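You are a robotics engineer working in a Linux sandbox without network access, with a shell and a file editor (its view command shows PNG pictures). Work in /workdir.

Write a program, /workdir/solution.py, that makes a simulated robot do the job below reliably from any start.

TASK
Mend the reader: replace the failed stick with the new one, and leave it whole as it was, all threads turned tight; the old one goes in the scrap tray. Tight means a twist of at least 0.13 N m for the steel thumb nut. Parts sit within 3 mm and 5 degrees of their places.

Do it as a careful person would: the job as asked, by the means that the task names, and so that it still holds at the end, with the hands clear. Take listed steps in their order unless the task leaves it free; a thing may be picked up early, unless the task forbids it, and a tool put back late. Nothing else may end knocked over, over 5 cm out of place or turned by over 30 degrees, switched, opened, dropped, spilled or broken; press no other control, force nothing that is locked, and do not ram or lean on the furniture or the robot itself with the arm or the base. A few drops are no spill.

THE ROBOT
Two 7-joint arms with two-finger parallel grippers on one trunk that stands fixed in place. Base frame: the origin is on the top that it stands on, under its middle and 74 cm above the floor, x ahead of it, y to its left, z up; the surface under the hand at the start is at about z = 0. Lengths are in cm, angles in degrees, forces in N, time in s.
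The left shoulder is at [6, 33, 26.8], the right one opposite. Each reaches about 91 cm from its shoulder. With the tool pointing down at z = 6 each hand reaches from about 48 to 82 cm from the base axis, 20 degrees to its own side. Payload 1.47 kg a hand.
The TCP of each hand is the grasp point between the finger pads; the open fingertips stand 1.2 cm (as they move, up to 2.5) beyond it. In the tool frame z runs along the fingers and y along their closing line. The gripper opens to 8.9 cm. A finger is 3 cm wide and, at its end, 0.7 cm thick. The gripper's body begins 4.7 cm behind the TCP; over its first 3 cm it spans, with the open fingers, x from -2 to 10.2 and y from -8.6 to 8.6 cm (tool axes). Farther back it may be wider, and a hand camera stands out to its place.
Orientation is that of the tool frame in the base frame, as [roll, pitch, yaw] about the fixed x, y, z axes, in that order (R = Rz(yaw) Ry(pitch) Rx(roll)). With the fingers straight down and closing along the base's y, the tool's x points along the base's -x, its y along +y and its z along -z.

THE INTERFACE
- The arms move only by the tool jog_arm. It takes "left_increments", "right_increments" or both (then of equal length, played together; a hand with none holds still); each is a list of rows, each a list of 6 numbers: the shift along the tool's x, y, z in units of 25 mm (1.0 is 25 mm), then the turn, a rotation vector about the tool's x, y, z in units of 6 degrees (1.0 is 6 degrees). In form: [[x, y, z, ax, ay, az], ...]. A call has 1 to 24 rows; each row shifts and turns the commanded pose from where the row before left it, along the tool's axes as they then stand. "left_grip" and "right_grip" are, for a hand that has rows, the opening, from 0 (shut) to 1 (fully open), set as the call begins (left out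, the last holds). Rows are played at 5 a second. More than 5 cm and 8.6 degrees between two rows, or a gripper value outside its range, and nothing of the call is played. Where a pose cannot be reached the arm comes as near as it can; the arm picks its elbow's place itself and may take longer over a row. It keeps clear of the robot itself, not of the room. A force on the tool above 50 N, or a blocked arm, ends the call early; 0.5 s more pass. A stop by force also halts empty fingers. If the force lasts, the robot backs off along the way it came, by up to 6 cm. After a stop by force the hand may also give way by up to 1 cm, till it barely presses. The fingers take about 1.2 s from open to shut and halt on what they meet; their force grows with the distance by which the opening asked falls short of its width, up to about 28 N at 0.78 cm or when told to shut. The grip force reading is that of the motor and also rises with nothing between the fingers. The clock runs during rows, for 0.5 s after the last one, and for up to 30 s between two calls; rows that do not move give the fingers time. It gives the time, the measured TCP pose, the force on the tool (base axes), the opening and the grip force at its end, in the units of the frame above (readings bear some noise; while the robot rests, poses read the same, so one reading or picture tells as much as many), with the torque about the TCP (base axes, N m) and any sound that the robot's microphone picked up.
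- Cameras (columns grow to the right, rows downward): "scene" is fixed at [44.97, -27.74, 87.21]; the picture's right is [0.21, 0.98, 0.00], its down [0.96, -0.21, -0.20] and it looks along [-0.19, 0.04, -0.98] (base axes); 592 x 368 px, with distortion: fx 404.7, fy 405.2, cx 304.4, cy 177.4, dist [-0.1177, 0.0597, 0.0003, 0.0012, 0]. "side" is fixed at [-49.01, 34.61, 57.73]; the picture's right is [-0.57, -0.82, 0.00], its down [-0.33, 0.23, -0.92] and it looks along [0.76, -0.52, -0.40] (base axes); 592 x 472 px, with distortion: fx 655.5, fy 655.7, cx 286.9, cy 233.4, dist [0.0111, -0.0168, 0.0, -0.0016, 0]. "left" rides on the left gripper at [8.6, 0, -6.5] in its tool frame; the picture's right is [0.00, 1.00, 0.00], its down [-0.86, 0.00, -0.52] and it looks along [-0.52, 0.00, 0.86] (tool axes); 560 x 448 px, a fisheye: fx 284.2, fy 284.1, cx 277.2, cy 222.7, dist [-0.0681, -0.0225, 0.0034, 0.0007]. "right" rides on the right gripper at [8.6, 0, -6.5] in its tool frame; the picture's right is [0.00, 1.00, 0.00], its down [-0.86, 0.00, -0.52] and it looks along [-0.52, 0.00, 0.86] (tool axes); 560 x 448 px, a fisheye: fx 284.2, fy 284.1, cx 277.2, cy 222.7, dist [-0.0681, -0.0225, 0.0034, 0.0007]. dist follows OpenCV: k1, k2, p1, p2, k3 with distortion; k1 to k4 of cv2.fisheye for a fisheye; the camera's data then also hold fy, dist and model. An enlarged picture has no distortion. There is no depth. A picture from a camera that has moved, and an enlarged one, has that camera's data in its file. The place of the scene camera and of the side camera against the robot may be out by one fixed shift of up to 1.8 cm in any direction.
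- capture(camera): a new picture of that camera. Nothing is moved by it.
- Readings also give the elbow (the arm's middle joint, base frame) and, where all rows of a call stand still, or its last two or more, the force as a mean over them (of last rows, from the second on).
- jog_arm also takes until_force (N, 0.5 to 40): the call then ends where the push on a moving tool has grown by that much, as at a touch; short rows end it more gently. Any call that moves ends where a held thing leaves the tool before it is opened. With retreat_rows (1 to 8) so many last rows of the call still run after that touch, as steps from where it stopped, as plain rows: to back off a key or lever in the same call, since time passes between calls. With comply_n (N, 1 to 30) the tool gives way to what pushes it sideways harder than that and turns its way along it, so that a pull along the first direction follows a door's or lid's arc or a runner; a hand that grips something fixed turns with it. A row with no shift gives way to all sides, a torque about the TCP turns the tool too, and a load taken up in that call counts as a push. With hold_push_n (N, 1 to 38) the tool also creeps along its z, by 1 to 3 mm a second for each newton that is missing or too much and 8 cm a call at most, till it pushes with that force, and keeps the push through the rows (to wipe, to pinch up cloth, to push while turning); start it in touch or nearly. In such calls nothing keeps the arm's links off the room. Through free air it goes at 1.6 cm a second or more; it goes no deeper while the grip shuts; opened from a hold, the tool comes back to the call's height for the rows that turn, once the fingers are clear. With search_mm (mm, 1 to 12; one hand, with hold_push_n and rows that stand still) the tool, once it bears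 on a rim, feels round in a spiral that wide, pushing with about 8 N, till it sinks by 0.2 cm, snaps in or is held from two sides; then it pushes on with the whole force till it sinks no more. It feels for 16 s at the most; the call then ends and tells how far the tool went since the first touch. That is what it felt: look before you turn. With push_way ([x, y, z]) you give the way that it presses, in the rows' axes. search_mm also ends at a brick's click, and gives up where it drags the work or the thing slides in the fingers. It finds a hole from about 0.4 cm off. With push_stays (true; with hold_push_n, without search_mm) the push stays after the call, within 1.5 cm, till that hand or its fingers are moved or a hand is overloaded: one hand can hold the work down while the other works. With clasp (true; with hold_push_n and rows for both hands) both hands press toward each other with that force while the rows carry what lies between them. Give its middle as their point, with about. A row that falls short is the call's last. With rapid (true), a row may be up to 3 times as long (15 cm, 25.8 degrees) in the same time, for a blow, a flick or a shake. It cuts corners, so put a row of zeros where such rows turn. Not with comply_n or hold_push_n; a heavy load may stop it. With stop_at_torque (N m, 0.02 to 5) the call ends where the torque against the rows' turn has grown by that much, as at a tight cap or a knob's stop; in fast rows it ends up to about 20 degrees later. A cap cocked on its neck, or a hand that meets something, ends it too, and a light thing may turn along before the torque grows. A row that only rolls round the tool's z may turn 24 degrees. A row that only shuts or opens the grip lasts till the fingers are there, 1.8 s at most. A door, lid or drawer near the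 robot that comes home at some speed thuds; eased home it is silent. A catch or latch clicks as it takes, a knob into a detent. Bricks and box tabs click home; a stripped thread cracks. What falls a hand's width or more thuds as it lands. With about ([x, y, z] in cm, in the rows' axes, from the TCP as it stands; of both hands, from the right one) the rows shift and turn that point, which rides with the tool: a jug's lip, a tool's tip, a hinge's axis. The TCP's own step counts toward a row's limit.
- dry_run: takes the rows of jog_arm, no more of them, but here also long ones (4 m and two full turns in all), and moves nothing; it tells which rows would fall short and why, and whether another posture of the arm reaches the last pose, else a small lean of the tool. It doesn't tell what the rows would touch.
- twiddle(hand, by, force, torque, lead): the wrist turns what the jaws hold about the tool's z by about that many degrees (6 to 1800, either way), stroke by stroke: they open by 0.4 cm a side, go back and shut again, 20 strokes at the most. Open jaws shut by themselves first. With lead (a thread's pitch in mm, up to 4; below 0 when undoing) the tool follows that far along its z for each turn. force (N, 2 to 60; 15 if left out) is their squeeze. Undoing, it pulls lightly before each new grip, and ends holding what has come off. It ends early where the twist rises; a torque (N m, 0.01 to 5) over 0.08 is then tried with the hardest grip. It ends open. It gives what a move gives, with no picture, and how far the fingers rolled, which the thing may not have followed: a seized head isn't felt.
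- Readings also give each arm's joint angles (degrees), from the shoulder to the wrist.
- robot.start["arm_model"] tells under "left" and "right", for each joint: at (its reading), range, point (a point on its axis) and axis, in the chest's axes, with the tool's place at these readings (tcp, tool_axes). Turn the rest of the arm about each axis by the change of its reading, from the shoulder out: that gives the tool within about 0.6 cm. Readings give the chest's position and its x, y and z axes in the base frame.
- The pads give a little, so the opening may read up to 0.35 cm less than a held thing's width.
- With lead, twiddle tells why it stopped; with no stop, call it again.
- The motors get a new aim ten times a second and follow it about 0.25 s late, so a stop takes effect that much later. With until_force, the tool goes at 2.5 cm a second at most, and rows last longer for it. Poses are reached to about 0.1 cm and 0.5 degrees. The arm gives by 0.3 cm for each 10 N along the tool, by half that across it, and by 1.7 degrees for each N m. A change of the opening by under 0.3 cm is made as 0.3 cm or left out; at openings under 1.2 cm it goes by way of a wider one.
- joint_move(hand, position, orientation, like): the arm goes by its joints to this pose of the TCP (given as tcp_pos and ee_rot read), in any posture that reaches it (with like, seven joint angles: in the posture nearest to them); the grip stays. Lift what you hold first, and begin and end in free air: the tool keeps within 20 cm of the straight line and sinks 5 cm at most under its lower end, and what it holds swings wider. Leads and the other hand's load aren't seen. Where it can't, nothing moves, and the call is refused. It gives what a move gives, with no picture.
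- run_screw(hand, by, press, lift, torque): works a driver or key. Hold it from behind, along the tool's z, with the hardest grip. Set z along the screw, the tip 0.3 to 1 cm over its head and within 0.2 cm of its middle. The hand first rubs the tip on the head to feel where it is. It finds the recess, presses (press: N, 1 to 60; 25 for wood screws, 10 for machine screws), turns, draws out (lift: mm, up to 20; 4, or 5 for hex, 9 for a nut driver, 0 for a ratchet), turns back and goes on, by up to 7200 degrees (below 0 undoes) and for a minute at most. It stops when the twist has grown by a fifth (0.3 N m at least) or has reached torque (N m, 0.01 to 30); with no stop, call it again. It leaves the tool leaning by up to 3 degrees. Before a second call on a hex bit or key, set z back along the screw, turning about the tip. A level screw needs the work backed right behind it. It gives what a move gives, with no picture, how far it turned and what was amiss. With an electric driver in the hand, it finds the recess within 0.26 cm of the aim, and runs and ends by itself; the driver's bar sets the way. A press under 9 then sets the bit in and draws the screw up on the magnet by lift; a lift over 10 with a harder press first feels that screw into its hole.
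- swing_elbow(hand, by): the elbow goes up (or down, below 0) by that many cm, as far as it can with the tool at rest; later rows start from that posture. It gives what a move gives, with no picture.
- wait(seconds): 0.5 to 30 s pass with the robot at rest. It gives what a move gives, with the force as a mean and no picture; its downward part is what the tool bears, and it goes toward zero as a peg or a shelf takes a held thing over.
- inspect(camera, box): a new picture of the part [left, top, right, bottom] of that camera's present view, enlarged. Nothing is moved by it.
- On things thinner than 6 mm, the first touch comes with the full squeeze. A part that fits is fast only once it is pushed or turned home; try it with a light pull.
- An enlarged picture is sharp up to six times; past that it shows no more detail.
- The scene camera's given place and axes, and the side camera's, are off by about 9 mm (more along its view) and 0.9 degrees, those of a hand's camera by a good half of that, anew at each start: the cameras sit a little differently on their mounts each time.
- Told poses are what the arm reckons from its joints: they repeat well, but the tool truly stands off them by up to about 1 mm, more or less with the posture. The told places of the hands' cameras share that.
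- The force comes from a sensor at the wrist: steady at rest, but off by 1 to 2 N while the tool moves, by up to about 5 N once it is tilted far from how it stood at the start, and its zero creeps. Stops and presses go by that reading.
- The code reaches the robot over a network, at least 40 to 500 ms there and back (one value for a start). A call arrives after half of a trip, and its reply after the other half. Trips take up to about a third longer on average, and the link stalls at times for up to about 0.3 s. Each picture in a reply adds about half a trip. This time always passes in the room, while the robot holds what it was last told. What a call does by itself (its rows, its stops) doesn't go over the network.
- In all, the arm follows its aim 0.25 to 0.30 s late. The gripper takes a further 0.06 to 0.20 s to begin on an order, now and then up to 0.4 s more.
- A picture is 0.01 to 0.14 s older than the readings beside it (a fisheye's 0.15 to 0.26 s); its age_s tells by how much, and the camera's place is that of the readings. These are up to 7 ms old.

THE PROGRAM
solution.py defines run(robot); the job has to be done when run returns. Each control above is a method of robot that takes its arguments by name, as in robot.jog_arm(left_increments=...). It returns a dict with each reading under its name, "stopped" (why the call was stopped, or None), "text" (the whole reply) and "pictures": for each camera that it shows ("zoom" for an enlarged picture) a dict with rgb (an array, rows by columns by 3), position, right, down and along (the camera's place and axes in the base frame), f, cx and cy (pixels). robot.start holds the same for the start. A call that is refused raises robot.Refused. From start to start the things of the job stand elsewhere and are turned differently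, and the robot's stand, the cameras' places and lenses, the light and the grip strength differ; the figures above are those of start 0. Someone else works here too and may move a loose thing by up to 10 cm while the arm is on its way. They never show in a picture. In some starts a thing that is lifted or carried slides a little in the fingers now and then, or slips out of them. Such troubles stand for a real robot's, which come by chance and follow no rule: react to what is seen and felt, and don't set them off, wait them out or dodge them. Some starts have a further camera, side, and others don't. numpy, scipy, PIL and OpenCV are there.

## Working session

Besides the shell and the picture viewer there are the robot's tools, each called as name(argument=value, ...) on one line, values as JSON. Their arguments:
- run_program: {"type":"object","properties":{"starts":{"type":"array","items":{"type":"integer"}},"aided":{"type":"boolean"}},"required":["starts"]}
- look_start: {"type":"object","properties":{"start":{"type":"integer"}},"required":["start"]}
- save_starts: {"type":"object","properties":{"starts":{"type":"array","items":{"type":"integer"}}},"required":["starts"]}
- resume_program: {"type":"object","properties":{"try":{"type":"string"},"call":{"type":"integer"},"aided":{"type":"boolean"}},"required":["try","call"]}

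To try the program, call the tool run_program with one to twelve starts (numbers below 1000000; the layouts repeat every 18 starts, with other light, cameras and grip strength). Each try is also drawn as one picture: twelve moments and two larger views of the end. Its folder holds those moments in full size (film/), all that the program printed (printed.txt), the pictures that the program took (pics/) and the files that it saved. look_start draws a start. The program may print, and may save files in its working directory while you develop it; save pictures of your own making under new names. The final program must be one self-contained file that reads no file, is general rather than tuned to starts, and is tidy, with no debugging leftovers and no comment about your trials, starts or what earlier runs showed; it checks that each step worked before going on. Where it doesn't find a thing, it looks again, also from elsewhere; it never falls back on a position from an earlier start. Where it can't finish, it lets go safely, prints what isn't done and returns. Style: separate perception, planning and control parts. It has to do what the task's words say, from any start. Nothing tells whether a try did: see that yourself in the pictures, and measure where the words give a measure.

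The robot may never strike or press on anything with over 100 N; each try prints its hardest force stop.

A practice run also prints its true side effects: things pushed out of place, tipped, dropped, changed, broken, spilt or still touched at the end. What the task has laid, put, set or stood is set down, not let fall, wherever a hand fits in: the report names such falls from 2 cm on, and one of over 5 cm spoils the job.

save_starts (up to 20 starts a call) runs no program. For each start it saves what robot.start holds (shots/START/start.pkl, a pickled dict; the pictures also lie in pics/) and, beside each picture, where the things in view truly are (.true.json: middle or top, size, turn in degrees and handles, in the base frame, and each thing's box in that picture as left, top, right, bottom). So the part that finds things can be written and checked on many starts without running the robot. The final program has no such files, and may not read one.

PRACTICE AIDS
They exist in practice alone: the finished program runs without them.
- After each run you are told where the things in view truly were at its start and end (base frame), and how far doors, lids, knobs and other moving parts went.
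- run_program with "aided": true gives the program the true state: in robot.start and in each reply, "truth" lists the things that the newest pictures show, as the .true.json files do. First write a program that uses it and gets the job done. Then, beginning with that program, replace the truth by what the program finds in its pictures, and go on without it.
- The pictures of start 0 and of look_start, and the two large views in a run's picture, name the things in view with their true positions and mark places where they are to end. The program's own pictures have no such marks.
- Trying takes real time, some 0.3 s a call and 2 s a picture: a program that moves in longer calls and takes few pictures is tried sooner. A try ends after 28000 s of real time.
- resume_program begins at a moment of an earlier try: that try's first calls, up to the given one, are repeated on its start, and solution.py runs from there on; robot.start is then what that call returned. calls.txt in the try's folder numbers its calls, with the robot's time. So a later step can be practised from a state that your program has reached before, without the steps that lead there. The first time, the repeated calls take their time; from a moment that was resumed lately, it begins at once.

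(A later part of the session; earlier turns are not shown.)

```bash
cd /workdir && cat src/50_job.py
```

```text
# ======================================================================================
# The job
# ======================================================================================

class Job(Handler):
    SWING = 23.5        # how far the jaws may roll to each side beside the hood
    TIGHT, JUST_TIGHT = 0.22, 0.17      # N m, the second for jaws that slip; the task asks for 0.13 at least
    PLUG_HOLDS, STICK_HOLDS = (36, 38, 40), (25, 32, 36)    # how hard the reader is held down, from try to try

    def __init__(self, robot):
        super().__init__(robot)
        self.seats = dict(SEATS)

    def steps(self):
        first, second = NUTS
        return [("find the reader, the new stick and the tray", self.survey),
                ("take the first nut off", lambda: self.remove_nut(first)),
                ("take the second nut off", lambda: self.remove_nut(second)),
                ("take the hood off", lambda: self.transfer("hood")),
                ("take the heat sink off", lambda: self.transfer("heat sink")),
                ("look into the reader", self.look_inside),
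                ("pull the plug", self.pull_plug),
                ("put the plug aside", lambda: self.transfer("plug")),
                ("draw the old stick from its socket", self.unseat_stick),
                ("put the old stick in the tray", self.scrap_stick),
                ("lay the new stick in", self.lay_stick),
                ("push the new stick home", self.seat_stick),
                ("push the plug in", self.fit_plug),
                ("put the heat sink on", lambda: self.fit_cover("heat sink")),
                ("put the hood on", lambda: self.fit_cover("hood")),
                ("put the first nut on", lambda: self.fit_nut(first)),
                ("tighten the first nut", lambda: self.tighten(first)),
                ("put the second nut on", lambda: self.fit_nut(second)),
                ("tighten the second nut", lambda: self.tighten(second)),
                ("check the work", self.check)]

    def seat(self, name):
        return self.world.pose("reader") @ self.seats[name]

    # ---- finding things

    def survey(self):
        world = self.world
        for name in SEATS:
            if name != "new stick":
                world.put(name, SEATS[name], "reader")
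        self.discover("reader")
        self.map_table()
        for hand in HANDS[::-1]:
            self.calibrate(self.use(hand))
        self.align_overhead()
        self.discover("tray")
        self.discover("new stick")
        self.map_table()

    def look_over(self, name):
        """Looks at a thing from straight above; gives the arm that did."""
        for _ in range(4):
            pose = self.world.pose(name)
            arm = self.hover_over(place_of(pose), 12, yaw_of(pose) + np.arange(0, 360, 45))
            if self.locate(arm, name):
                return arm
        raise Failure(f"the {name} does not stay where it is seen")

    def look_inside(self):
        """Only the open reader shows at which end its socket is."""
        before = self.world.pose("reader")
        self.look_over("reader")
        if apart(before, self.world.pose("reader"))[1] > 90:
            for name in ("heat sink", "hood", *NUTS):
                self.seats[name] = turn(z=180) @ self.seats[name]

    # ---- nuts

    def grab_nut(self, nut, way):
        """Puts open jaws round a nut, rolled back for a stroke; gives the arm and that pose."""
        for _ in range(3):
            arm, grasp = self.reach_for(nut, swing=self.SWING)
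            start = self.seat(nut) @ grasp @ turn(z=-way * self.SWING)
            if self.come_down(arm, start):
                return arm, start
            arm.rise(self.HOVER)
        raise Failure(f"the fingers can't get round the {nut}")

    def stroke(self, arm, way, firm, **options):
        """Shuts the jaws and rolls them through one stroke, a firm one slowly; way 1 tightens and -1 undoes."""
        rows, squeeze = (12, 1.0) if firm else (2, 0.4)
        roll = [0, 0, 0, 0, 0, way * 2 * self.SWING / rows]
        stopped = arm.jog([STILL] + [roll] * rows, NUT_GRASP.width - squeeze, **options)
        if abs(arm.opening - NUT_GRASP.width) > 0.3:
            raise Failure("the nut is not between the fingers")
        return stopped

    def swing_back(self, arm, start):
        roll = np.clip(between(arm.aim, start)[5] / 2, -24, 24)
        arm.jog([STILL] + [[0, 0, 0, 0, 0, roll]] * 2, NUT_GRASP.width + 0.6)

    def loosen(self, arm, start):
        """Undoes a nut in firm strokes until one meets no more twist; tells whether that came about."""
        for _ in range(5):
            self.stroke(arm, -1, firm=True)
            self.swing_back(arm, start)
            stopped = self.stroke(arm, -1, firm=True, stop_at_torque=self.JUST_TIGHT)
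            self.swing_back(arm, start)
            if not stopped:
                return True
        return False

    def unscrew(self, nut):
        arm, start = self.grab_nut(nut, -1)
        if not self.loosen(arm, start):
            raise Failure(f"the {nut} is too tight for the fingers")
        for count in range(3, 80):
            self.stroke(arm, -1, firm=False)
            if count >= 42 and count % 3 == 0 and self.light_pull(arm) < 1.6:
                arm.grip(NUT_GRASP.opening)
                arm.rise(self.HOVER)
                self.world.put(nut, raised(self.seats[nut], THREAD_LENGTH), "reader")
                return
            self.swing_back(arm, start)
        raise Failure(f"the {nut} does not come off its thread")

    def remove_nut(self, nut):
        if self.world.parent(nut) == "reader":
            self.unscrew(nut)
        self.transfer(nut)

    @staticmethod
    def light_pull(arm):
        """Pulls lightly at what the jaws hold and lets it down again; gives the force that it withstood."""
        rest, lift = arm.force, arm.step_along(UP, 0.13)
        arm.jog([lift, lift, STILL, STILL])
        pull = rest[2] - arm.force[2]
        arm.jog([-lift, -lift])
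        return pull

    def fit_nut(self, nut):
        self.transfer(nut, [Place("reader", raised(self.seats[nut], THREAD_LENGTH))], self.start_nut, self.SWING)

    def start_nut(self, arm, pose):
        """Lowers a nut onto its thread.  One that is upside down, which doesn't show, sinks past the thread's start."""
        if not self.thread_on(arm, pose, STUD_TOP - pose[2, 3]):
            return False
        arm.feel(raised(arm.aim, -self.height_over(arm, pose) - THREAD_LENGTH), 5, 0.1)
        if self.height_over(arm, pose) < -0.27:
            self.turn_over(arm.load)
            self.fallen[arm.load] = []
            return False
        return self.height_over(arm, pose) < 0.18

    def run_down(self, arm, start):
        """Turns a nut until two strokes in a row have ended at the full twist; tells whether they did."""
        stops = 0
        for count in range(70):
            twist = self.TIGHT if count < 56 else self.JUST_TIGHT
            stopped = self.stroke(arm, 1, firm=stops > 0 or not 0 < count < 40, stop_at_torque=twist)
            stops = stops + 1 if stopped and "torque" in stopped else 0
            if stops == 2:
                return True
            self.swing_back(arm, start)
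        return False

    def tighten(self, nut):
        for _ in range(2):
            arm, start = self.grab_nut(nut, 1)
            tight = self.run_down(arm, start)
            arm.grip(NUT_GRASP.opening)
            arm.rise(self.HOVER)
            self.world.put(nut, self.seats[nut], "reader")
            self.locate(arm, nut, self.seat(nut))
            seen = self.refit(arm, nut, (0.5, 0.5, 0, 0, 0, 0))
            if tight and seen and near(nut, self.seat(nut), self.world.pose(nut), 0.25, 4):
                return
        raise Failure(f"the {nut} does not come tight on the hood")

    # ---- covers

    def fit_cover(self, name):
        place = Place("reader", self.seats[name])
        self.transfer(name, [place], functools.partial(self.slide_on, depth=STUD_TOP - place.offset[2, 3]))

    # ---- work with two hands

    def take_places(self, holds, works):
        """Brings one hand near a hold on the reader and the other near its work on it.

        Gives the holding arm, its tool pose, the working arm and its pose in the reader's frame.
        """
        world = self.world
        for _ in range(4):
            hand, *chosen = self.planner.choose_pair(*[[(world.pose("reader") @ pose, *rest) for pose, *rest in options]
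                                                       for options in (holds, works)])
            holder, worker = self.use(hand), self.arms[other_hand(hand)]
            hold, work = holds[chosen[0]], works[chosen[1]]
            if self.stand_by(holder, *hold[:2]):
                tool = world.pose("reader") @ hold[0]
                if self.stand_by(worker, *work[:2]):
                    return holder, tool, worker, work[0]
            self.stand_back(holder, worker)
        raise Failure("the hands do not get to their places at the reader")

    def stand_by(self, arm, pose, opening):
        tool = self.world.pose("reader") @ pose
        arm.grip(opening)
        return self.travel(arm, tool @ shift(z=-5.5), tool) and self.locate(arm, "reader")

    def stand_back(self, holder, worker):
        """Draws the free hands back along their fingers, and sends the holding one away."""
        for arm in (worker, holder):
            if not arm.at_rest and not arm.load:
                arm.move(arm.pose @ shift(z=-8), pace=1.5)
        self.rest(holder)

    def join_in(self, worker, work, grasp):
        """Grips with the second hand once the first has its hold; tells whether that went well."""
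        if not self.locate(worker, "reader", self.world.pose("reader") @ work):
            return False
        tool = self.world.pose("reader") @ work
        return self.come_down(worker, tool, -tool[:3, 2]) and self.close_on(worker, grasp)

    @staticmethod
    def press_down(arm, tool, force):
        """Leans shut fingers on the reader until they bear this force."""
        if arm.feel(raised(tool, 0.7), 6, 0.5):
            return False
        arm.zero_force()
        arm.feel(raised(tool, -0.4), 4, 0.15)
        return arm.is_at(tool, 0.4) and arm.bear(force)

    def pull_plug(self):
        grasp = GRASPS["plug"]
        for force in self.PLUG_HOLDS:
            if self.world.parent("plug") != "reader":
                return
            holder, hold, worker, work = self.take_places(stick_presses(), plug_grasps())
            to_socket = self.world.pose("reader")[:3, 0]    # a press away from it would unseat the stick
            if self.press_down(holder, hold, force * UP - 3 * to_socket) and self.join_in(worker, work, grasp):
                tool = worker.pose
                if worker.urge(UP, 0.6 * force + 5, 1.2):
                    worker.feel(raised(tool, 1.6), 8, 0.2)
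                is_out = worker.push[2] > -3.5 and abs(worker.opening - grasp.width) < 0.25
                worker.ease()
                if is_out:
                    self.attach(worker, "plug", tool)
            holder.ease()
            if not worker.load:
                worker.grip(grasp.opening)
            self.stand_back(holder, worker)
        if self.world.parent("plug") == "reader":
            raise Failure("the plug does not come out")

    def fit_plug(self):
        """Stands the plug in its hole and presses it home; without a click it has to withstand a light pull."""
        places = [Place("reader", raised(SEATS["plug"], PLUG_PROUD) @ turn(z=yaw), abs(yaw) / 40)
                  for yaw in (0, -12, 12)]
        for _ in range(3):
            self.transfer("plug", places, functools.partial(self.slide_on, depth=PIN_LENGTH - PLUG_PROUD))
            if self.press_plug() or self.plug_holds():
                return self.world.put("plug", SEATS["plug"], "reader")
        raise Failure("the plug does not go home")

    def press_plug(self):
        """Presses on the plug with shut fingers; tells whether it clicked."""
        poses, _, costs = map(np.array, zip(*plug_presses()))
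        for _ in range(4):
            hand, index = self.planner.choose_visit(self.world.pose("reader") @ poses, extra=costs)
            arm = self.use(hand)
            if self.stand_by(arm, poses[index], 0.0):
                self.press_down(arm, self.world.pose("reader") @ poses[index], 39 * UP)
                clicked = bool(arm.heard)
                arm.ease()
                arm.rise(self.HOVER)
                return clicked
        return False

    def plug_holds(self):
        arm, grasp = self.reach_for("plug")
        holds = (self.come_down(arm, self.world.pose("plug") @ grasp) and self.close_on(arm, GRASPS["plug"])
                 and self.light_pull(arm) > 2.5)
        arm.grip(GRASPS["plug"].opening)
        arm.rise(self.HOVER)
        return holds

    def slide_stick(self, name, way, travel, force):
        """Pushes (way 1) or pulls (-1) the stick in the bay while the other hand holds the reader down."""
        works = [(self.world.offset(name) @ shift(-0.1) @ pose, STICK_GRASP.opening, cost)
                 for pose, cost in grasps_of(name)]
        holder, hold, worker, work = self.take_places(plate_presses(), works)
        if self.press_down(holder, hold, force * UP) and self.join_in(worker, work, STICK_GRASP):
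            tool, along = worker.pose, way * self.world.pose("reader")[:3, 0]
            if way > 0:
                worker.bear(4 * UP)
            if worker.urge(along, force + 3, travel) and way < 0:
                worker.ease()
                worker.feel(shift(*travel * along) @ tool, 4, 0.1)
            worker.ease()
        worker.grip(STICK_GRASP.opening)
        holder.ease()
        self.stand_back(holder, worker)
        self.measure_stick(worker, name)

    def measure_stick(self, arm, name):
        """Looks how far the stick lies behind its seat, if need be also from other sides."""
        self.world.put(name, self.seats[name] @ shift(-STICK_TRAVEL / 2), "reader")
        for height in (None, 12, 17):
            if height:
                arm = self.hover_over(place_of(self.seat(name)), height, yaw_of(arm.pose) + np.arange(60, 301, 40))
            self.locate(arm, "reader")
            if self.refit(arm, name, (0.7, 0.15, 0, 0, 0, 1.5)):
                self.locate(arm, "reader")
                return
        raise Failure(f"the {name} is not in the bay")

    def stick_gap(self, name):
        return self.seats[name][0, 3] - self.world.offset(name)[0, 3]

    def unseat_stick(self):
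        self.measure_stick(self.look_over("reader"), "old stick")
        for force in self.STICK_HOLDS:
            self.slide_stick("old stick", -1, max(STICK_TRAVEL - self.stick_gap("old stick"), 0.1), force)
            if self.stick_gap("old stick") > STICK_TRAVEL - 0.14:
                return
        raise Failure("the old stick does not leave its socket")

    def seat_stick(self):
        for force in self.STICK_HOLDS:
            self.slide_stick("new stick", 1, self.stick_gap("new stick") + 0.6, force)
            if self.stick_gap("new stick") < 0.12:
                self.world.put("new stick", self.seats["new stick"], "reader")
                return
        raise Failure("the new stick does not go home")

    # ---- sticks

    def scrap_stick(self):
        places = [Place("tray", flat(x, 0, TRAY_FLOOR, yaw) @ shift(0.28), abs(x) / 2)
                  for x in (0, -1.2, 1.2) for yaw in (0, 180)]
        self.transfer("old stick", places, self.set_down)

    def lay_stick(self):
        place = Place("reader", SEATS["new stick"] @ shift(-STICK_TRAVEL - 0.04))
        self.transfer("new stick", [place], functools.partial(self.slide_on, depth=0.45))

    # ---- the end

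    def check(self):
        """A last look at the whole reader; then the hands go away."""
        self.look_over("reader")
        self.clear_view()

    def back_off(self):
        """Takes the strain off the hands and draws them back from their work."""
        for arm in self.arms.values():
            with contextlib.suppress(Failure):
                if not arm.at_rest:
                    arm.ease()
                    if not arm.load and arm.asked_opening < arm.opening - 0.2:
                        arm.grip(arm.opening + 1.1)
        for arm in self.arms.values():
            with contextlib.suppress(Failure):
                if arm.pose[2, 3] < 12:
                    arm.feel(raised(arm.pose, 3) if arm.load else arm.pose @ shift(z=-8), 8, 0.5)

    def attempt(self, step):
        """Does a step, and begins it anew if it fails; the third failure is final."""
        for arm in self.arms.values():
            arm.dead_ends.clear()
        for _ in range(2):
            try:
                return step()
            except Failure as trouble:
                print(f"Trouble: {trouble}; beginning the step again.")
                self.back_off()
        return step()

    def let_go(self):
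        """Sets down what is still held, if need be where the hand is, and takes the hands away."""
        self.back_off()
        for arm in self.arms.values():
            with contextlib.suppress(Failure):
                if arm.load:
                    self.transfer(arm.load)
            with contextlib.suppress(Failure):
                if arm.load:
                    arm.feel(raised(arm.pose, -arm.pose[2, 3]), 4, 0.4)
                    self.release(arm, Place(None, self.world.pose(arm.load)))
        with contextlib.suppress(Failure):
            self.clear_view()


def run(robot):
    job = Job(robot)
    steps = job.steps()
    for index, (label, step) in enumerate(steps):
        try:
            job.attempt(step)
        except Exception as trouble:    # whatever it is, the hands must let go safely
            print(f"Could not {label}: {trouble}.")
            job.let_go()
            print("Not done: " + "; ".join(label for label, _ in steps[index:]) + ".")
            return
    print("The reader is mended.")
```

```bash
cd /workdir && cat dev/tail.py dev/build.py
```

```text
# ---------------------------------------------------------------- DEV TAIL (not in the final build)
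import os, pickle, json, time, traceback
np.set_printoptions(precision=2, suppress=True, linewidth=200)
_LOG = None; _R = None; _print = print
TRUE = {"reader": "reader base", "hood": "fan hood", "heat sink": "heat sink", "plug": "retaining plug", "old stick": "failed stick",
        "new stick": "new stick", "tray": "scrap tray", "first nut": "steel thumb nut", "second nut": "steel thumb nut"}
MIDDLE = {"reader": (0, 0, 1.95), "hood": (0, 0, 1.2), "heat sink": (0, 0, .85), "plug": (0, 0, .22), "old stick": (-.28, 0, .4),
          "new stick": (-.28, 0, .4), "tray": (0, 0, 1.1), "first nut": (0, 0, .55), "second nut": (0, 0, .55)}
def log(*a):
    _LOG.write(f'{_R.n:4d} {_R.t:6.1f} ' + ' '.join(str(x) for x in a) + '\n'); _LOG.flush()
def print(*a):
    _print(f'[{_R.n} {_R.t:.0f}s]', *a); log('PRINT', *a)
def vs_truth(name, pose):
    T = [t for t in (_R.truth or []) if t['name'] == TRUE[name] and 'centre' in t]
    if not T: return ''
    c = carry(pose, MIDDLE[name]); t = min(T, key=lambda t: np.linalg.norm(c - t['centre']))
    dy = wrap(2 * (yaw_of(pose) - t['yaw'] + 90 * ('stick' in name))) / 2
    return f"ERR {c - t['centre']} yaw {dy:.1f} tilt {t['tilt']}"
class Proxy:
    def __init__(s, robot):
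        s.robot, s.Refused, s.n, s.t, s.truth, s.last = robot, robot.Refused, 0, robot.start['time_s'], robot.start.get('truth'), dict(robot.start)
        s.start = robot.start
    def __getattr__(s, name):
        def call(**k):
            s.n += 1
            try: r = getattr(s.robot, name)(**k)
            except s.Refused as e:
                log('REFUSED', name, e); raise
            s.t = r.get('time_s', s.t); s.truth = r.get('truth') or s.truth
            s.last.update({a: b for a, b in r.items() if a not in ('pictures', 'truth')})
            hands = [h for h in HANDS if h + '_increments' in k or k.get('hand') == h]
            for h in hands:
                rows = np.array(k.get(h + '_increments', [[0] * 6])) * Arm.ROW_UNITS
                opts = {a: (round(b * 8.9, 2) if a.endswith('grip') else b) for a, b in k.items() if not a.endswith('increments') and a not in ('hand', 'position', 'orientation', 'like', 'push_way')}
                log(' ', name[:5], h[0], len(rows), rows.sum(0), *[f'{a.split("_")[-1]}={b}' for a, b in opts.items()], '->', r[h + '_tcp_pos'], r[h + '_ee_rot'], 'F', r[h + '_force'], 'T', r[h + '_wrist_torque'], 'w', r[h + '_grip_width'],
                    ('q ' + str(np.round(r[h + '_joint angles']).astype(int)) if np.abs(rows[:, :3]).sum() > 5 or name == 'joint_move' else ''), ('HEARD ' + str(r['heard'])) if r.get('heard') else '', ('STOP ' + r['stopped'][:110]) if r.get('stopped') else '')
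            if not hands and name == 'wait': log('  wait', *[(r[h + '_force'], r[h + '_wrist_torque']) for h in HANDS], r.get('heard') or '')
            elif not hands and r.get('heard'): log('  HEARD', r['heard'])
            return r
        return call
def overlay(view, shape, pose, tag, others=()):
    o = Outline(view, shape, pose, 3, others); im = np.ascontiguousarray(view.rgb[:, :, ::-1])
    if len(o.points):
        e, s = o.nearest_edges(np.zeros(len(o.points)), 1.5); tol = max(1., .03 * view.scale(place_of(pose)))
        for p, ee, ss in zip(o.pixels, e, s):
            cv2.circle(im, tuple(int(v) for v in p * 16), 18, (0, 255, 0) if abs(ee) < tol and ss > .35 else (0, 0, 255), -1, cv2.LINE_AA, 4)
    cv2.putText(im, f'{_R.n} {tag}', (3, 16), 0, .55, (0, 255, 255), 2)
    cv2.imwrite(f'o_{_R.n:04d}.jpg', im)
_views = {}
def _keep(view, **k):
    pickle.dump(dict(lens=view.lens, png=cv2.imencode('.png', view.rgb)[1], pose=view.pose, tool=view.tool, truth=_R.truth, places=dict(_JOB.world.places),
                     screens=[(s.normals, s.offsets) for s in view.screens if isinstance(s, Solid)], **k), open(f'v_{_R.n:04d}.pkl', 'wb'))
_view = Scout.view
def _v(self, arm, points=None):
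    v = _views['last'] = _view(self, arm, points); return v
Scout.view = _v
_rate = Scout.rate
def _r(self, arm, name, guess, focus=None):
    rating, pose = _rate(self, arm, name, guess, focus)
    log('RATE', name, arm and arm.name, f'{rating:.2f}', place_of(pose), f'yaw {yaw_of(pose):.1f}', 'moved', between(guess, pose), vs_truth(name, pose))
    overlay(_views['last'], self.world.shape(name), pose, f'{name} {rating:.2f}', self.world.solids(without=[name, *self.world.riders(name)]))
    _keep(_views['last'], kind='rate', name=name, guess=guess, result=pose)
    return Sighting(rating, pose)
Scout.rate = _r
_refit = Scout.refit
def _f(self, arm, name, *spans):
    _views['fits'] = []; before = self.world.pose(name); ok = _refit(self, arm, name, *spans); pose = self.world.pose(name)
    fit = min(_views['fits'], key=lambda f: apart(f.pose, pose)[0]) if ok else _views['fit']
    log('REFIT', name, 'on', self.world.parent(name), ok, f'rating {fit.found:.2f}', 'moved', between(before, fit.pose), vs_truth(name, fit.pose))
    overlay(_views['last'], SHAPES[name], fit.pose, f'refit {name} {fit.found:.2f}', self.world.solids(without=[name]))
    _keep(_views['last'], kind='refit', name=name, guess=before, result=fit.pose, spans=spans)
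    return ok
Scout.refit = _f
_fit_fallen = fit_fallen
def fit_fallen(views, shape, guess, others, random):
    t = time.process_time(); rating, pose = _fit_fallen(views, shape, guess, others, random); name = next(n for n, s in FALLEN_SHAPES.items() if s is shape)
    if rating > 0.4 or len(views) > 1: log('FALLEN', name, len(views), f'{rating:.2f}', place_of(pose), f'yaw {yaw_of(pose):.1f} lean {lean_of(pose):.1f}', vs_truth(name, pose))
    if _views.get('best', (0, 0))[0] != _R.n or rating > _views['best'][1]:
        _views['best'] = _R.n, rating
        overlay(views[-1], shape, pose, f'fallen {name} {rating:.2f}', others); _keep(views[-1], kind='fallen', name=name, guess=guess, result=pose)
    return Sighting(rating, pose)
_search_fallen = search_fallen
def search_fallen(view, name, middle, reach, height_at, count):
    r = _search_fallen(view, name, middle, reach, height_at, count)
    if count > 1:
        _keep(view, kind='search', name=name, middle=middle, reach=reach)
        log('SEARCH_FALLEN', name, middle, len(r), [(t['centre'], t['tilt']) for t in _R.truth or [] if t['name'] == TRUE[name] and 'centre' in t])
    return r
_jog = Arm.jog; _carries = collections.Counter(); _armed = {}
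def _j(self, steps, opening=None, **options):
    if self.load and self.load in _armed and len(steps) > 5:
        share = _armed.pop(self.load); k = max(2, int(share * len(steps))); _jog(self, steps[:k]); log('INJECT DROP', self.load, place_of(self.world.pose(self.load)))
        w = GRASPS[self.load].width
        for width in (w + 1.6, w + 1.6, w - 1):
            self.call('jog_arm', **{self.name + '_increments': [[0] * 6], self.name + '_grip': width / 8.9})
        self.track(self.aim, 'the held thing left the tool'); return 'left'
    return _jog(self, steps, opening, **options)
Arm.jog = _j
_carry_to = Handler.carry_to
def _c(self, arm, places, swing=0.0):
    _carries[arm.load] += 1
    for item in str(_CFG.get('drop', '')).split(','):
        f = item.split(':')
        if len(f) == 4 and os.getcwd().endswith('start' + f[0]) and f[1] == arm.load and int(f[2]) == _carries[arm.load]: _armed[arm.load] = float(f[3])
    return _carry_to(self, arm, places, swing)
Handler.carry_to = _c
_best_fit = best_fit
def best_fit(*a, **k):
    r = _best_fit(*a, **k); _views['fit'] = Fit(r[1], 0, r[0]); _views.setdefault('fits', []).append(_views['fit']); return r
_fit_mount = fit_mount
def fit_mount(views, shape, poses, mount):
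    r = _fit_mount(views, shape, poses, mount)
    log('MOUNT', len(views), between(mount, r[0]), f'miss {r[2]:.2f}', place_of(r[1]), yaw_of(r[1]).round(2), vs_truth('reader', r[1])); return r
def _trace(cls, name, show=lambda a, r: ''):
    f = getattr(cls, name)
    def g(self, *a, **k):
        t = time.process_time()
        try: r = f(self, *a, **k)
        except Failure as e:
            log('FAIL in', name, e); raise
        log(name.upper(), show(a, r), f'cpu {time.process_time() - t:.1f}'); return r
    setattr(cls, name, g)
_trace(Planner, 'route', lambda a, r: (a[0], place_of(a[1]), f'top {max(p[2, 3] for p in r[0]):.1f} cost {r[1]:.1f}'))
_trace(Planner, 'approach', lambda a, r: (r[1].round(), f'{r[2]:.1f}'))
_trace(Planner, 'choose_visit', lambda a, r: r); _trace(Planner, 'choose_pair', lambda a, r: r)
for _n in ('come_down', 'close_on', 'set_down', 'thread_on', 'slide_on', 'confirm', 'move_part'): _trace(Handler, _n, lambda a, r: r)
_trace(Job, 'start_nut', lambda a, r: (r, round(_JOB.height_over(*a), 2), [(t['centre'], t['tilt']) for t in _R.truth or [] if t['name'] == 'steel thumb nut']))
_trace(Handler, 'drag', lambda a, r: a)
for _n in ('loosen', 'run_down', 'join_in', 'press_plug', 'plug_holds'): _trace(Job, _n, lambda a, r: r)
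_trace(Mover, 'travel', lambda a, r: r or 'BLOCKED')
for _n in ('find', 'discover', 'find_fallen'): _trace(Scout, _n, lambda a, r: a[-1])
_trace(Scout, 'locate', lambda a, r: r or 'MOVED')
for _n in ('urge', 'bear'): _trace(Arm, _n, lambda a, r: (r, [(h, x.push) for h, x in _JOB.arms.items() if not x.at_rest]))
def _floor_png(job):
    f = job.floor; im = np.zeros((*f.grid.shape, 3), np.uint8); im[f.known] = 90; im[f.clutter] = (0, 0, 200)
    im[..., 1] = np.maximum(im[..., 1], np.clip(f.terrain(job.world) * 25, 0, 255)); cv2.imwrite('floor.png', im.transpose(1, 0, 2))
def _state(job):
    return dict(places=dict(job.world.places), floor={k: getattr(job.floor, k) for k in ('known', 'clutter', 'heights')}, n=_R.n, t=_R.t, last=dict(_R.last), aims={h: a.aim for h, a in job.arms.items()},
                arms={h: (a.mount, a.at_rest) for h, a in job.arms.items()}, extra={k: v for k, v in job.__dict__.items() if k not in ('world', 'floor', 'arms', 'planner', 'parking', 'overhead', 'robot', 'fallen')})
_Job = Job
class Job(_Job):
    def __init__(self, robot):
        global _JOB
        _JOB = self; super().__init__(robot); self.first_step = 0
        if _STATE:
            self.world.places.update(_STATE['places']); self.floor.__dict__.update(_STATE['floor']); self.__dict__.update(_STATE['extra'])
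            for h, a in self.arms.items():
                a.mount, a.at_rest = _STATE['arms'][h]; a.camera.doubt = self.overhead.doubt = 0; a.read(_STATE['last']); a.aim = _STATE.get('aims', {}).get(h, a.pose)
            self.first_step = _CFG['step']
    def steps(self):
        def wrapped(i, label, step):
            def go():
                os.path.exists(f'state_{i:02d}.pkl') or pickle.dump(_state(self), open(f'state_{i:02d}.pkl', 'wb')); log('=====', i, label); _print(f'== {i} [{_R.n} {_R.t:.0f}s] {label}')
                if i >= _CFG.get('stop', 99): raise SystemExit
                if i == _CFG.get('probe_step', self.first_step) and _CFG.get('probe') and os.getcwd().endswith(str(_CFG.get('probe_start', ''))):
                    exec(open(_CFG['probe']).read(), dict(globals(), job=self, robot=_R))
                step(); _floor_png(self)
            return go
        return [(label, wrapped(i, label, step)) for i, (label, step) in enumerate(super().steps())][self.first_step:]
    def let_go(self):
        log(traceback.format_exc())
        if not _CFG.get('no_let_go'): super().let_go()
_run = run
def run(robot):
    global _LOG, _R, _STATE, _CFG
    _CFG = CONFIG; _LOG = open('log.txt', 'w'); _R = Proxy(robot); _STATE = None
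    if robot.start['time_s'] > 0:
        d = '/workdir/runs/' + _CFG['run']; _R.start = pickle.load(open(d + '/start.pkl', 'rb')); _STATE = pickle.load(open(f"{d}/state_{_CFG['step']:02d}.pkl", 'rb')); _R.n = _STATE['n']; _R.last = dict(_STATE['last'])
        assert abs(_STATE['t'] - robot.start['time_s']) < 12, (_STATE['t'], robot.start['time_s'])
    pickle.dump(dict(_R.start), open('start.pkl', 'wb')); t = time.time()
    try: _run(_R)
    except SystemExit: pass
    except Exception: log(traceback.format_exc()); _print(traceback.format_exc()[-1500:])
    _print(f'END calls {_R.n} sim {_R.t:.0f} real {time.time() - t:.0f} cpu {time.process_time():.0f}')
"""python3 dev/build.py final | [run=025_start1 step=5 stop=9 probe=/path no_let_go=1]"""
import sys,glob,pickle
parts=[open(f).read().strip('\n') for f in sorted(glob.glob('/workdir/src/*.py'))]
text='\n\n\n'.join(parts)+'\n'
if sys.argv[1:]!=['final']:
    cfg={k:(int(v) if v.isdigit() else v) for k,v in (a.split('=') for a in sys.argv[1:])}
    if 'run' in cfg:
        cfg['run']=glob.glob('/workdir/runs/%03d*'%cfg['run'] if isinstance(cfg['run'],int) else '/workdir/runs/'+cfg['run'])[0].split('/')[-1]
        st=pickle.load(open(f"/workdir/runs/{cfg['run']}/state_{cfg['step']:02d}.pkl",'rb'))
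        print('resume',cfg['run'],'call',st['n'],'t',st['t'],[l.strip() for l in open(f"/workdir/runs/{cfg['run']}/calls.txt") if l.split()[0]==str(st['n'])])
    text+=f'\nCONFIG = {cfg!r}\n'+open('/workdir/dev/tail.py').read()
compile(text,'solution.py','exec'); open('/workdir/solution.py','w').write(text)
```

```bash
cd /workdir && grep -n "=====" runs/051_start177/log.txt | tail -3; awk '/===== 15/{f=1} f' runs/051_start177/log.txt | cut -c1-260 | head -120
```

```text
1191: 654 1353.7 ===== 15 put the first nut on
1424: 774 1607.8 ===== 15 put the first nut on
1441: 776 1617.0 ===== 15 put the first nut on
 654 1353.7 ===== 15 put the first nut on
 654 1353.7 CHOOSE_VISIT ('right', np.int64(14)) cpu 1.0
 654 1353.7 ROUTE ('left', array([-39.03,  59.  ,  34.  ]), 'top 103.4 cost 125.4') cpu 0.1
 654 1353.7 APPROACH (array([-153.,    0.,    3.,   98.,   -0.,   81.,    0.]), '0.0') cpu 0.1
 654 1353.7 ROUTE ('left', array([ 19.62, -13.03,  34.  ]), 'top 34.0 cost 1.5') cpu 0.1
 654 1353.7 ROUTE ('left', array([ 25.96, -34.44,  34.  ]), 'top 42.0 cost 107.5') cpu 0.1
 654 1353.7 ROUTE ('left', array([ 19.62, -13.03,  34.  ]), 'top 34.0 cost 1.5') cpu 0.1
 654 1353.7 ROUTE ('left', array([ 19.62, -13.03,  34.  ]), 'top 34.0 cost 1.9') cpu 0.1
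 654 1353.7 ROUTE ('left', array([ 19.62, -13.03,  34.  ]), 'top 34.0 cost 1.0') cpu 0.1
 654 1353.7 ROUTE ('left', array([ 19.62, -13.03,  34.  ]), 'top 34.0 cost 2.3') cpu 0.1
 655 1360.6   jog_a l 17 [ -5.16  19.24 -24.33  -0.09 -17.88   0.02] -> [19.56, -13.09, 34.08] [180.0, 0.0, -133.0] F [-0.3, 0.1, 0.2] T [-0.01, -0.04, 0.0] w 6.19 q [ 34   0  40  98   0  82 -59]  
 656 1367.0   joint l 1 [0. 0. 0. 0. 0. 0.] -> [-35.59, 57.02, 33.96] [-179.8, 0.0, 150.1] F [0.2, 0.3, 0.1] T [-0.04, 0.03, 0.0] w 6.19 q [-139    0  -11   98    0   81    0]  
 656 1367.0 ROUTE ('left', array([-39.03,  59.  ,  34.  ]), 'top 34.0 cost 0.0') cpu 0.1
 657 1369.2   jog_a l 7 [ 3.99  0.   -0.01 -0.06  0.    0.03] -> [-39.04, 58.98, 34.01] [-179.8, -0.1, 150.1] F [-0.1, 0.2, 0.4] T [-0.04, -0.02, 0.0] w 6.19   
 657 1369.2 TRAVEL True cpu 0.8
 658 1370.8   jog_a r 1 [0. 0. 0. 0. 0. 0.] grip=3.2 -> [-39.02, -59.02, 33.97] [179.9, 0.2, -149.9] F [0.3, -0.1, 0.7] T [0.05, 0.05, -0.01] w 3.2   
 658 1370.8 ROUTE ('right', array([ 37.4 , -23.  ,   7.33]), 'top 34.0 cost 10.8') cpu 0.1
 658 1370.8 APPROACH (array([ 17., -29.,   1., 126.,   0.,  83., 121.]), '1.6') cpu 0.0
 658 1370.8 ROUTE ('right', array([-35.56, -57.02,  34.  ]), 'top 34.0 cost 0.0') cpu 0.1
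 658 1370.8 ROUTE ('right', array([-39.02, -59.02,  34.  ]), 'top 34.0 cost 0.0') cpu 0.1
 658 1370.8 ROUTE ('right', array([-35.56, -57.02,  34.  ]), 'top 34.0 cost 0.0') cpu 0.1
 658 1370.8 ROUTE ('right', array([-35.56, -57.02,  34.  ]), 'top 34.0 cost 0.0') cpu 0.1
 658 1370.8 ROUTE ('right', array([-35.56, -57.02,  34.  ]), 'top 34.0 cost 0.0') cpu 0.1
 658 1370.8 ROUTE ('right', array([-35.56, -57.02,  34.  ]), 'top 34.0 cost 0.0') cpu 0.1
 659 1373.6   jog_a r 7 [-4.   -0.02 -0.    0.05  0.1  -0.05] -> [-35.57, -56.98, 33.97] [179.9, 0.2, -149.8] F [0.2, 0.0, 0.8] T [0.03, 0.02, -0.01] w 3.2   
 660 1377.5   joint r 1 [0. 0. 0. 0. 0. 0.] -> [37.34, -22.94, 34.01] [-179.9, 0.0, -103.2] F [0.0, -0.1, 0.7] T [0.05, 0.0, -0.01] w 3.2 q [ 16 -29   1 126   1  83 120]  
 660 1377.5 ROUTE ('right', array([ 37.4 , -23.  ,   7.33]), 'top 34.0 cost 1.6') cpu 0.1
 661 1381.2   jog_a r 14 [ 0.02  0.   26.68 -0.03 -0.    0.05] -> [37.38, -23.09, 7.36] [-180.0, 0.1, -103.3] F [0.2, 0.0, 0.6] T [0.03, 0.03, -0.01] w 3.2 q [ 14 -10   4 157   1  33 120]  
 661 1381.2 TRAVEL True cpu 0.8
 662 1381.2 RATE first nut right 0.96 [ 37.43 -22.99  -0.  ] yaw -103.4 moved [-0.02  0.03 -0.    0.    0.   -0.  ] ERR [-0.07  0.01 -0.05] yaw 87.6 tilt 0
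 662 1381.2 LOCATE True cpu 0.0
 663 1383.5   jog_a r 6 [-0.05 -0.03  2.11 -0.    0.03  0.02] force=6 -> [37.46, -23.05, 5.24] [-180.0, 0.1, -103.3] F [0.2, 0.0, 0.8] T [0.02, 0.02, -0.01] w 3.2   
 664 1385.9   jog_a r 8 [-0.01  0.01  2.4   0.    0.03  0.02] force=5 -> [37.48, -23.07, 2.9] [-180.0, 0.1, -103.3] F [-0.1, -0.1, 0.9] T [0.05, -0.01, -0.02] w 3.2   
 664 1385.9 COME_DOWN True cpu 0.0
 665 1387.5   jog_a r 1 [0. 0. 0. 0. 0. 0.] grip=1.1 -> [37.49, -23.07, 2.92] [-180.0, 0.1, -103.3] F [0.1, -0.2, 1.3] T [0.05, 0.01, -0.02] w 2.2   
 665 1387.5 CLOSE_ON True cpu 0.0
 666 1390.2   jog_a r 10 [ 0.03 -0.04 -2.25 -0.   -0.05 -0.03] force=9 -> [37.47, -23.04, 5.13] [-180.0, 0.1, -103.3] F [0.2, -0.2, 0.5] T [0.06, 0.01, 0.0] w 2.2   
 666 1390.2 ROUTE ('right', array([ 20.02, -40.7 ,   9.34]), 'top 9.3 cost 108.6') cpu 0.1
 666 1390.2 APPROACH (array([ 26.,  -8., -48., 104., 174., -81., 112.]), '10.0') cpu 0.1
 666 1390.2 ROUTE ('right', array([ 37.47, -23.04,  34.  ]), 'top 34.0 cost 0.0') cpu 0.1
 666 1390.2 ROUTE ('right', array([ 37.47, -23.04,  34.  ]), 'top 34.0 cost 0.0') cpu 0.1
 666 1390.2 ROUTE ('right', array([ 37.47, -23.04,  34.  ]), 'top 34.0 cost 0.0') cpu 0.1
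 666 1390.2 ROUTE ('right', array([ 37.47, -23.04,  34.  ]), 'top 34.0 cost 0.3') cpu 0.1
 666 1390.2 ROUTE ('right', array([ 37.47, -23.04,  34.  ]), 'top 34.0 cost 0.0') cpu 0.1
 666 1390.2 ROUTE ('right', array([ 37.47, -23.04,  34.  ]), 'top 34.0 cost 0.6') cpu 0.1
 667 1396.3   jog_a r 23 [ -0.04   0.02 -28.88  -0.     0.1    0.  ] -> [37.46, -22.96, 34.09] [179.8, -0.1, -103.3] F [0.3, 0.1, 0.2] T [0.01, 0.04, -0.02] w 2.2 q [ 16 -29   2 125   1  84 120]  
 668 1396.3 REFUSED joint_move it found no way there; nothing moved
 668 1396.3 APPROACH (array([ 19., -29.,  -1., 126.,  -0.,  83., 121.]), '0.0') cpu 0.0
 669 1397.6   joint r 1 [0. 0. 0. 0. 0. 0.] -> [37.47, -22.97, 33.94] [179.9, -0.1, -103.3] F [0.0, 0.1, 0.6] T [0.02, -0.01, -0.02] w 2.2 q [ 18 -29   0 126   0  83 121]  
 670 1397.6 REFUSED joint_move it found no way there; nothing moved
 670 1397.6 ROUTE ('right', array([ 32.29, -47.44,  34.  ]), 'top 34.0 cost 0.6') cpu 0.1
 671 1403.6   jog_a r 24 [ 11.11   7.19   0.03   0.1    0.12 -91.6 ] -> [36.69, -38.8, 33.95] [-179.9, -0.2, -11.7] F [0.0, 0.1, 0.6] T [0.03, 0.0, -0.01] w 2.16 q [ 31 -39 -29 127 -18  88  20]  
 672 1407.4   jog_a r 17 [ -6.01   6.72  -0.02   0.06  -0.02 -58.29] -> [32.27, -47.45, 33.96] [-179.9, 0.0, 46.5] F [0.1, -0.1, 1.2] T [0.04, 0.02, -0.02] w 1.08 q [ 41 -55 -40 127 -32  99 -37] HEARD thud STOP stopped in row 17 (right hand): the held thing le
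 673 1408.7   wait ([0.1, 0.4, 0.2], [-0.06, 0.01, 0.0]) ([0.0, -0.1, 1.1], [0.05, 0.01, -0.02]) 
 674 1410.1   jog_a r 1 [0. 0. 0. 0. 0. 0.] grip=3.2 -> [32.28, -47.44, 33.95] [-179.9, 0.0, 46.5] F [0.2, -0.2, 1.1] T [0.05, 0.03, -0.02] w 3.2   
 674 1410.1 FAIL in travel the first nut slipped out of the fingers
 674 1410.1 FAIL in move_part the first nut slipped out of the fingers
 674 1410.1 PRINT Trouble: the first nut slipped out of the fingers; looking for it.
 674 1410.1 CHOOSE_VISIT ('right', np.int64(7)) cpu 0.0
 674 1410.1 ROUTE ('right', array([ 32.24, -47.48,  16.  ]), 'top 34.0 cost 0.1') cpu 0.1
 674 1410.1 APPROACH (array([-28., -35.,  -1., 130.,  -1.,  85.,  17.]), '0.0') cpu 0.0
 675 1415.7   jog_a r 23 [-0.03  0.05 17.96 -0.1   0.08 91.5 ] -> [32.28, -47.44, 15.95] [179.8, 0.2, -44.8] F [0.2, -0.1, 1.0] T [0.05, 0.03, -0.01] w 3.2 q [ 17 -39 -44 154 -30  60  41]  
 675 1415.7 TRAVEL True cpu 0.1
 676 1415.7 SEARCH_FALLEN first nut [ 32.24 -47.48] 8 [([33.9, -25.1, 0.6], 0), ([36.4, -48.7, 0.6], 180)]
 677 1415.7 FALLEN first nut 1 0.78 [ 36.23 -48.7   -0.28] yaw 2.4 lean 1.8 ERR [-0.18  0.01 -0.33] yaw -2.6 tilt 180
 677 1415.7 FALLEN first nut 1 0.80 [ 36.24 -48.71  -0.25] yaw -8.9 lean 2.2 ERR [-0.17  0.   -0.3 ] yaw -13.9 tilt 180
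 677 1415.7 FALLEN first nut 1 0.72 [ 36.1  -48.62   0.85] yaw -43.1 lean 101.0 ERR [ 0.03 -0.35  0.15] yaw -48.1 tilt 180
 678 1415.7 FALLEN first nut 1 0.63 [ 21.47 -40.36   3.44] yaw 15.7 lean 40.2 ERR [-15.18   8.59   3.26] yaw 10.7 tilt 180
 678 1415.7 FALLEN first nut 1 0.63 [ 21.   -39.93   3.24] yaw 14.8 lean 39.7 ERR [-15.66   9.01   3.06] yaw 9.8 tilt 180
 679 1415.7 FALLEN first nut 1 0.49 [ 19.04 -53.78   1.38] yaw 2.4 lean 11.5 ERR [-17.45  -5.14   1.32] yaw -2.6 tilt 180
 679 1415.7 FALLEN first nut 1 0.58 [ 20.29 -53.61   3.68] yaw 75.9 lean 87.4 ERR [-16.66  -4.94   3.11] yaw 70.9 tilt 180
 681 1415.7 FALLEN first nut 1 0.79 [ 21.8  -39.04   5.68] yaw 42.6 lean 93.8 ERR [-14.22  10.06   5.04] yaw 37.6 tilt 180
 681 1415.7 FALLEN first nut 1 0.63 [ 22.01 -40.8    4.36] yaw 18.9 lean 39.7 ERR [-14.64   8.14   4.18] yaw 13.9 tilt 180
 682 1415.7 FALLEN first nut 1 0.59 [ 23.03 -41.72   4.17] yaw -46.6 lean 44.2 ERR [-13.65   7.24   3.96] yaw -51.6 tilt 180
 682 1415.7 CHOOSE_VISIT ('right', np.int64(0)) cpu 0.0
 682 1415.7 ROUTE ('right', array([ 36.24, -48.71,  12.  ]), 'top 15.9 cost 0.2') cpu 0.1
 682 1415.7 APPROACH (array([-30., -27.,   2., 124.,   1.,  83., -54.]), '0.0') cpu 0.0
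 683 1430.1   jog_a r 17 [  3.92   0.3    3.98  -0.06   0.18 -70.14] -> [36.28, -48.67, 11.92] [179.7, 0.1, 25.2] F [-0.1, -0.1, 0.9] T [0.05, -0.01, -0.01] w 3.2 q [ 39 -35 -66 150 -41  54 -21]  
 683 1430.1 TRAVEL True cpu 0.1
 684 1430.1 FALLEN first nut 2 0.92 [ 36.28 -48.73  -0.09] yaw -15.6 lean 2.2 ERR [-0.14 -0.03 -0.14] yaw -20.6 tilt 180
 684 1430.1 FALLEN first nut 2 0.91 [ 36.28 -48.73  -0.09] yaw -0.1 lean 2.0 ERR [-0.14 -0.02 -0.14] yaw -5.1 tilt 180
 684 1430.1 FALLEN first nut 2 0.01 [ 36.08 -48.52   0.36] yaw -26.5 lean 100.8 ERR [ 0.   -0.25 -0.34] yaw -31.5 tilt 180
 684 1430.1 FIND_FALLEN first nut cpu 9.6
 684 1430.1 CHOOSE_VISIT ('right', np.int64(15)) cpu 0.3
 685 1433.2   jog_a r 1 [0. 0. 0. 0. 0. 0.] grip=3.2 -> [36.28, -48.67, 11.92] [179.7, 0.1, 25.1] F [-0.1, -0.2, 1.0] T [0.06, -0.02, -0.01] w 3.2   
 685 1433.2 ROUTE ('right', array([ 36.28, -48.73,   7.33]), 'top 11.9 cost 2.2') cpu 0.1
 685 1433.2 APPROACH (array([-28., -27.,   0., 124.,   0.,  83., -42.]), '0.0') cpu 0.0
 686 1435.5   jog_a r 7 [ 0.01  0.03  4.63  0.16  0.02 10.73] -> [36.28, -48.7, 7.32] [179.9, 0.0, 14.3] F [0.1, 0.2, 0.7] T [0.0, 0.0, -0.01] w 3.2   
 686 1435.5 TRAVEL True cpu 0.1
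 687 1435.5 RATE first nut right 0.98 [ 36.31 -48.72  -0.  ] yaw -165.6 moved [-0.03 -0.   -0.    0.    0.    0.  ] ERR [-0.09 -0.02 -0.05] yaw 9.4 tilt 180
 687 1435.5 LOCATE True cpu 0.0
 688 1437.9   jog_a r 6 [ 0.03  0.01  2.1   0.03  0.   -0.04] force=6 -> [36.32, -48.7, 5.26] [180.0, 0.0, 14.3] F [0.0, 0.1, 0.9] T [0.02, 0.01, -0.02] w 3.2   
 689 1440.3   jog_a r 8 [-0.    0.01  2.41 -0.    0.   -0.04] force=5 -> [36.36, -48.68, 2.83] [179.9, 0.1, 14.3] F [0.2, 0.0, 1.1] T [0.04, 0.03, -0.02] w 3.2   
 689 1440.3 COME_DOWN True cpu 0.0
 690 1441.6   jog_a r 1 [0. 0. 0. 0. 0. 0.] grip=1.1 -> [36.35, -48.68, 2.83] [180.0, 0.1, 14.8] F [0.1, 0.1, 1.1] T [0.01, 0.04, -0.01] w 2.16   
 690 1441.6 CLOSE_ON True cpu 0.0
 691 1443.2   jog_a r 10 [ 0.02 -0.01 -2.2   0.02 -0.05 -0.28] force=9 -> [36.39, -48.67, 3.95] [179.9, 0.0, 14.8] F [-0.2, 0.1, 0.8] T [0.01, -0.02, -0.02] w 1.08   STOP stopped in row 5 (right hand): the held thing left the tool; the commanded pose is now th
 692 1444.5   wait ([-0.1, 0.3, 0.3], [-0.04, -0.01, 0.0]) ([0.0, 0.0, 0.9], [0.03, -0.01, -0.03]) 
 693 1445.9   jog_a r 1 [0. 0. 0. 0. 0. 0.] grip=3.2 -> [36.38, -48.68, 3.96] [179.9, 0.0, 14.8] F [0.0, 0.1, 0.7] T [0.02, -0.01, -0.03] w 3.2   
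 693 1445.9 FAIL in move_part the first nut slipped out of the fingers
 693 1445.9 PRINT Trouble: the first nut slipped out of the fingers; looking for it.
 694 1448.2   jog_a r 8 [-0.01  0.02 -9.05  0.    0.    0.  ] -> [36.34, -48.67, 12.96] [179.9, 0.0, 14.8] F [-0.2, 0.0, 0.6] T [0.03, -0.03, -0.01] w 3.2 q [ 37 -35 -63 149 -38  55 -12]  
 694 1448.2 CHOOSE_VISIT ('right', np.int64(1)) cpu 0.0
 694 1448.2 ROUTE ('right', array([ 36.35, -48.7 ,  16.  ]), 'top 16.0 cost 0.2') cpu 0.1
 694 1448.2 APPROACH (array([-23., -27.,  -3., 124.,  -2.,  83., -71.]), '0.0') cpu 0.0
 695 1451.4   jog_a r 11 [ -0.03   0.02  -3.01   0.1    0.03 -30.2 ] -> [36.41, -48.72, 16.03] [179.8, 0.0, 44.7] F [-0.3, -0.1, 0.7] T [0.04, -0.04, -0.02] w 3.2   
 695 1451.4 TRAVEL True cpu 0.1
 696 1451.4 SEARCH_FALLEN first nut [ 36.35 -48.7 ] 8 [([33.9, -25.1, 0.6], 0), ([36.4, -48.8, 0.6], 180)]
 697 1451.4 FALLEN first nut 1 0.89 [ 36.35 -48.84  -0.14] yaw -14.6 lean 1.8 ERR [-0.06 -0.05 -0.19] yaw -17.6 tilt 180
 697 1451.4 FALLEN first nut 1 0.90 [ 36.35 -48.83  -0.14] yaw 11.1 lean 1.7 ERR [-0.07 -0.04 -0.19] yaw 8.1 tilt 180
 698 1451.4 FALLEN first nut 1 0.53 [ 48.94 -62.63   5.05] yaw -35.5 lean 67.4 ERR [ 12.12 -14.12   4.66] yaw -38.5 tilt 180
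 698 1451.4 FALLEN first nut 1 0.42 [ 47.51 -60.63   6.29] yaw 44.2 lean 67.0 ERR [ 10.69 -12.12   5.91] yaw 41.2 tilt 180
 699 1451.4 FALLEN first nut 1 0.50 [ 49.46 -52.6    5.61] yaw 26.2 lean 75.9 ERR [12.75 -4.24  5.15] yaw 23.2 tilt 180
 700 1451.4 FALLEN first nut 1 0.42 [ 48.88 -53.91   4.21] yaw 5.0 lean 21.6 ERR [12.68 -5.07  4.12] yaw 2.0 tilt 180
 700 1451.4 FALLEN first nut 1 0.56 [ 48.7  -52.81   7.5 ] yaw 73.6 lean 104.0 ERR [12.6  -3.57  6.77] yaw 70.6 tilt 180
 701 1451.4 FALLEN first nut 1 0.42 [ 46.86 -46.13   1.44] yaw -175.2 lean 77.2 ERR [10.99  2.58  0.96] yaw 1.8 tilt 180
 701 1451.4 FALLEN first nut 1 0.58 [ 48.39 -43.24   1.75] yaw 158.9 lean 102.7 ERR [11.46  5.64  1.03] yaw -24.1 tilt 180
 702 1451.4 FALLEN first nut 1 0.43 [ 49.57 -54.67   3.04] yaw -10.1 lean 22.6 ERR [13.38 -5.9   2.95] yaw -13.1 tilt 180
 702 1451.4 FALLEN first nut 1 0.61 [ 49.32 -51.95   7.2 ] yaw 80.2 lean 76.0 ERR [12.61 -3.59  6.73] yaw 77.2 tilt 180
 703 1451.4 FALLEN first nut 1 0.57 [ 47.35 -43.03   1.44] yaw 132.8 lean 77.3 ERR [11.48  5.69  0.97] yaw -50.2 tilt 180
```

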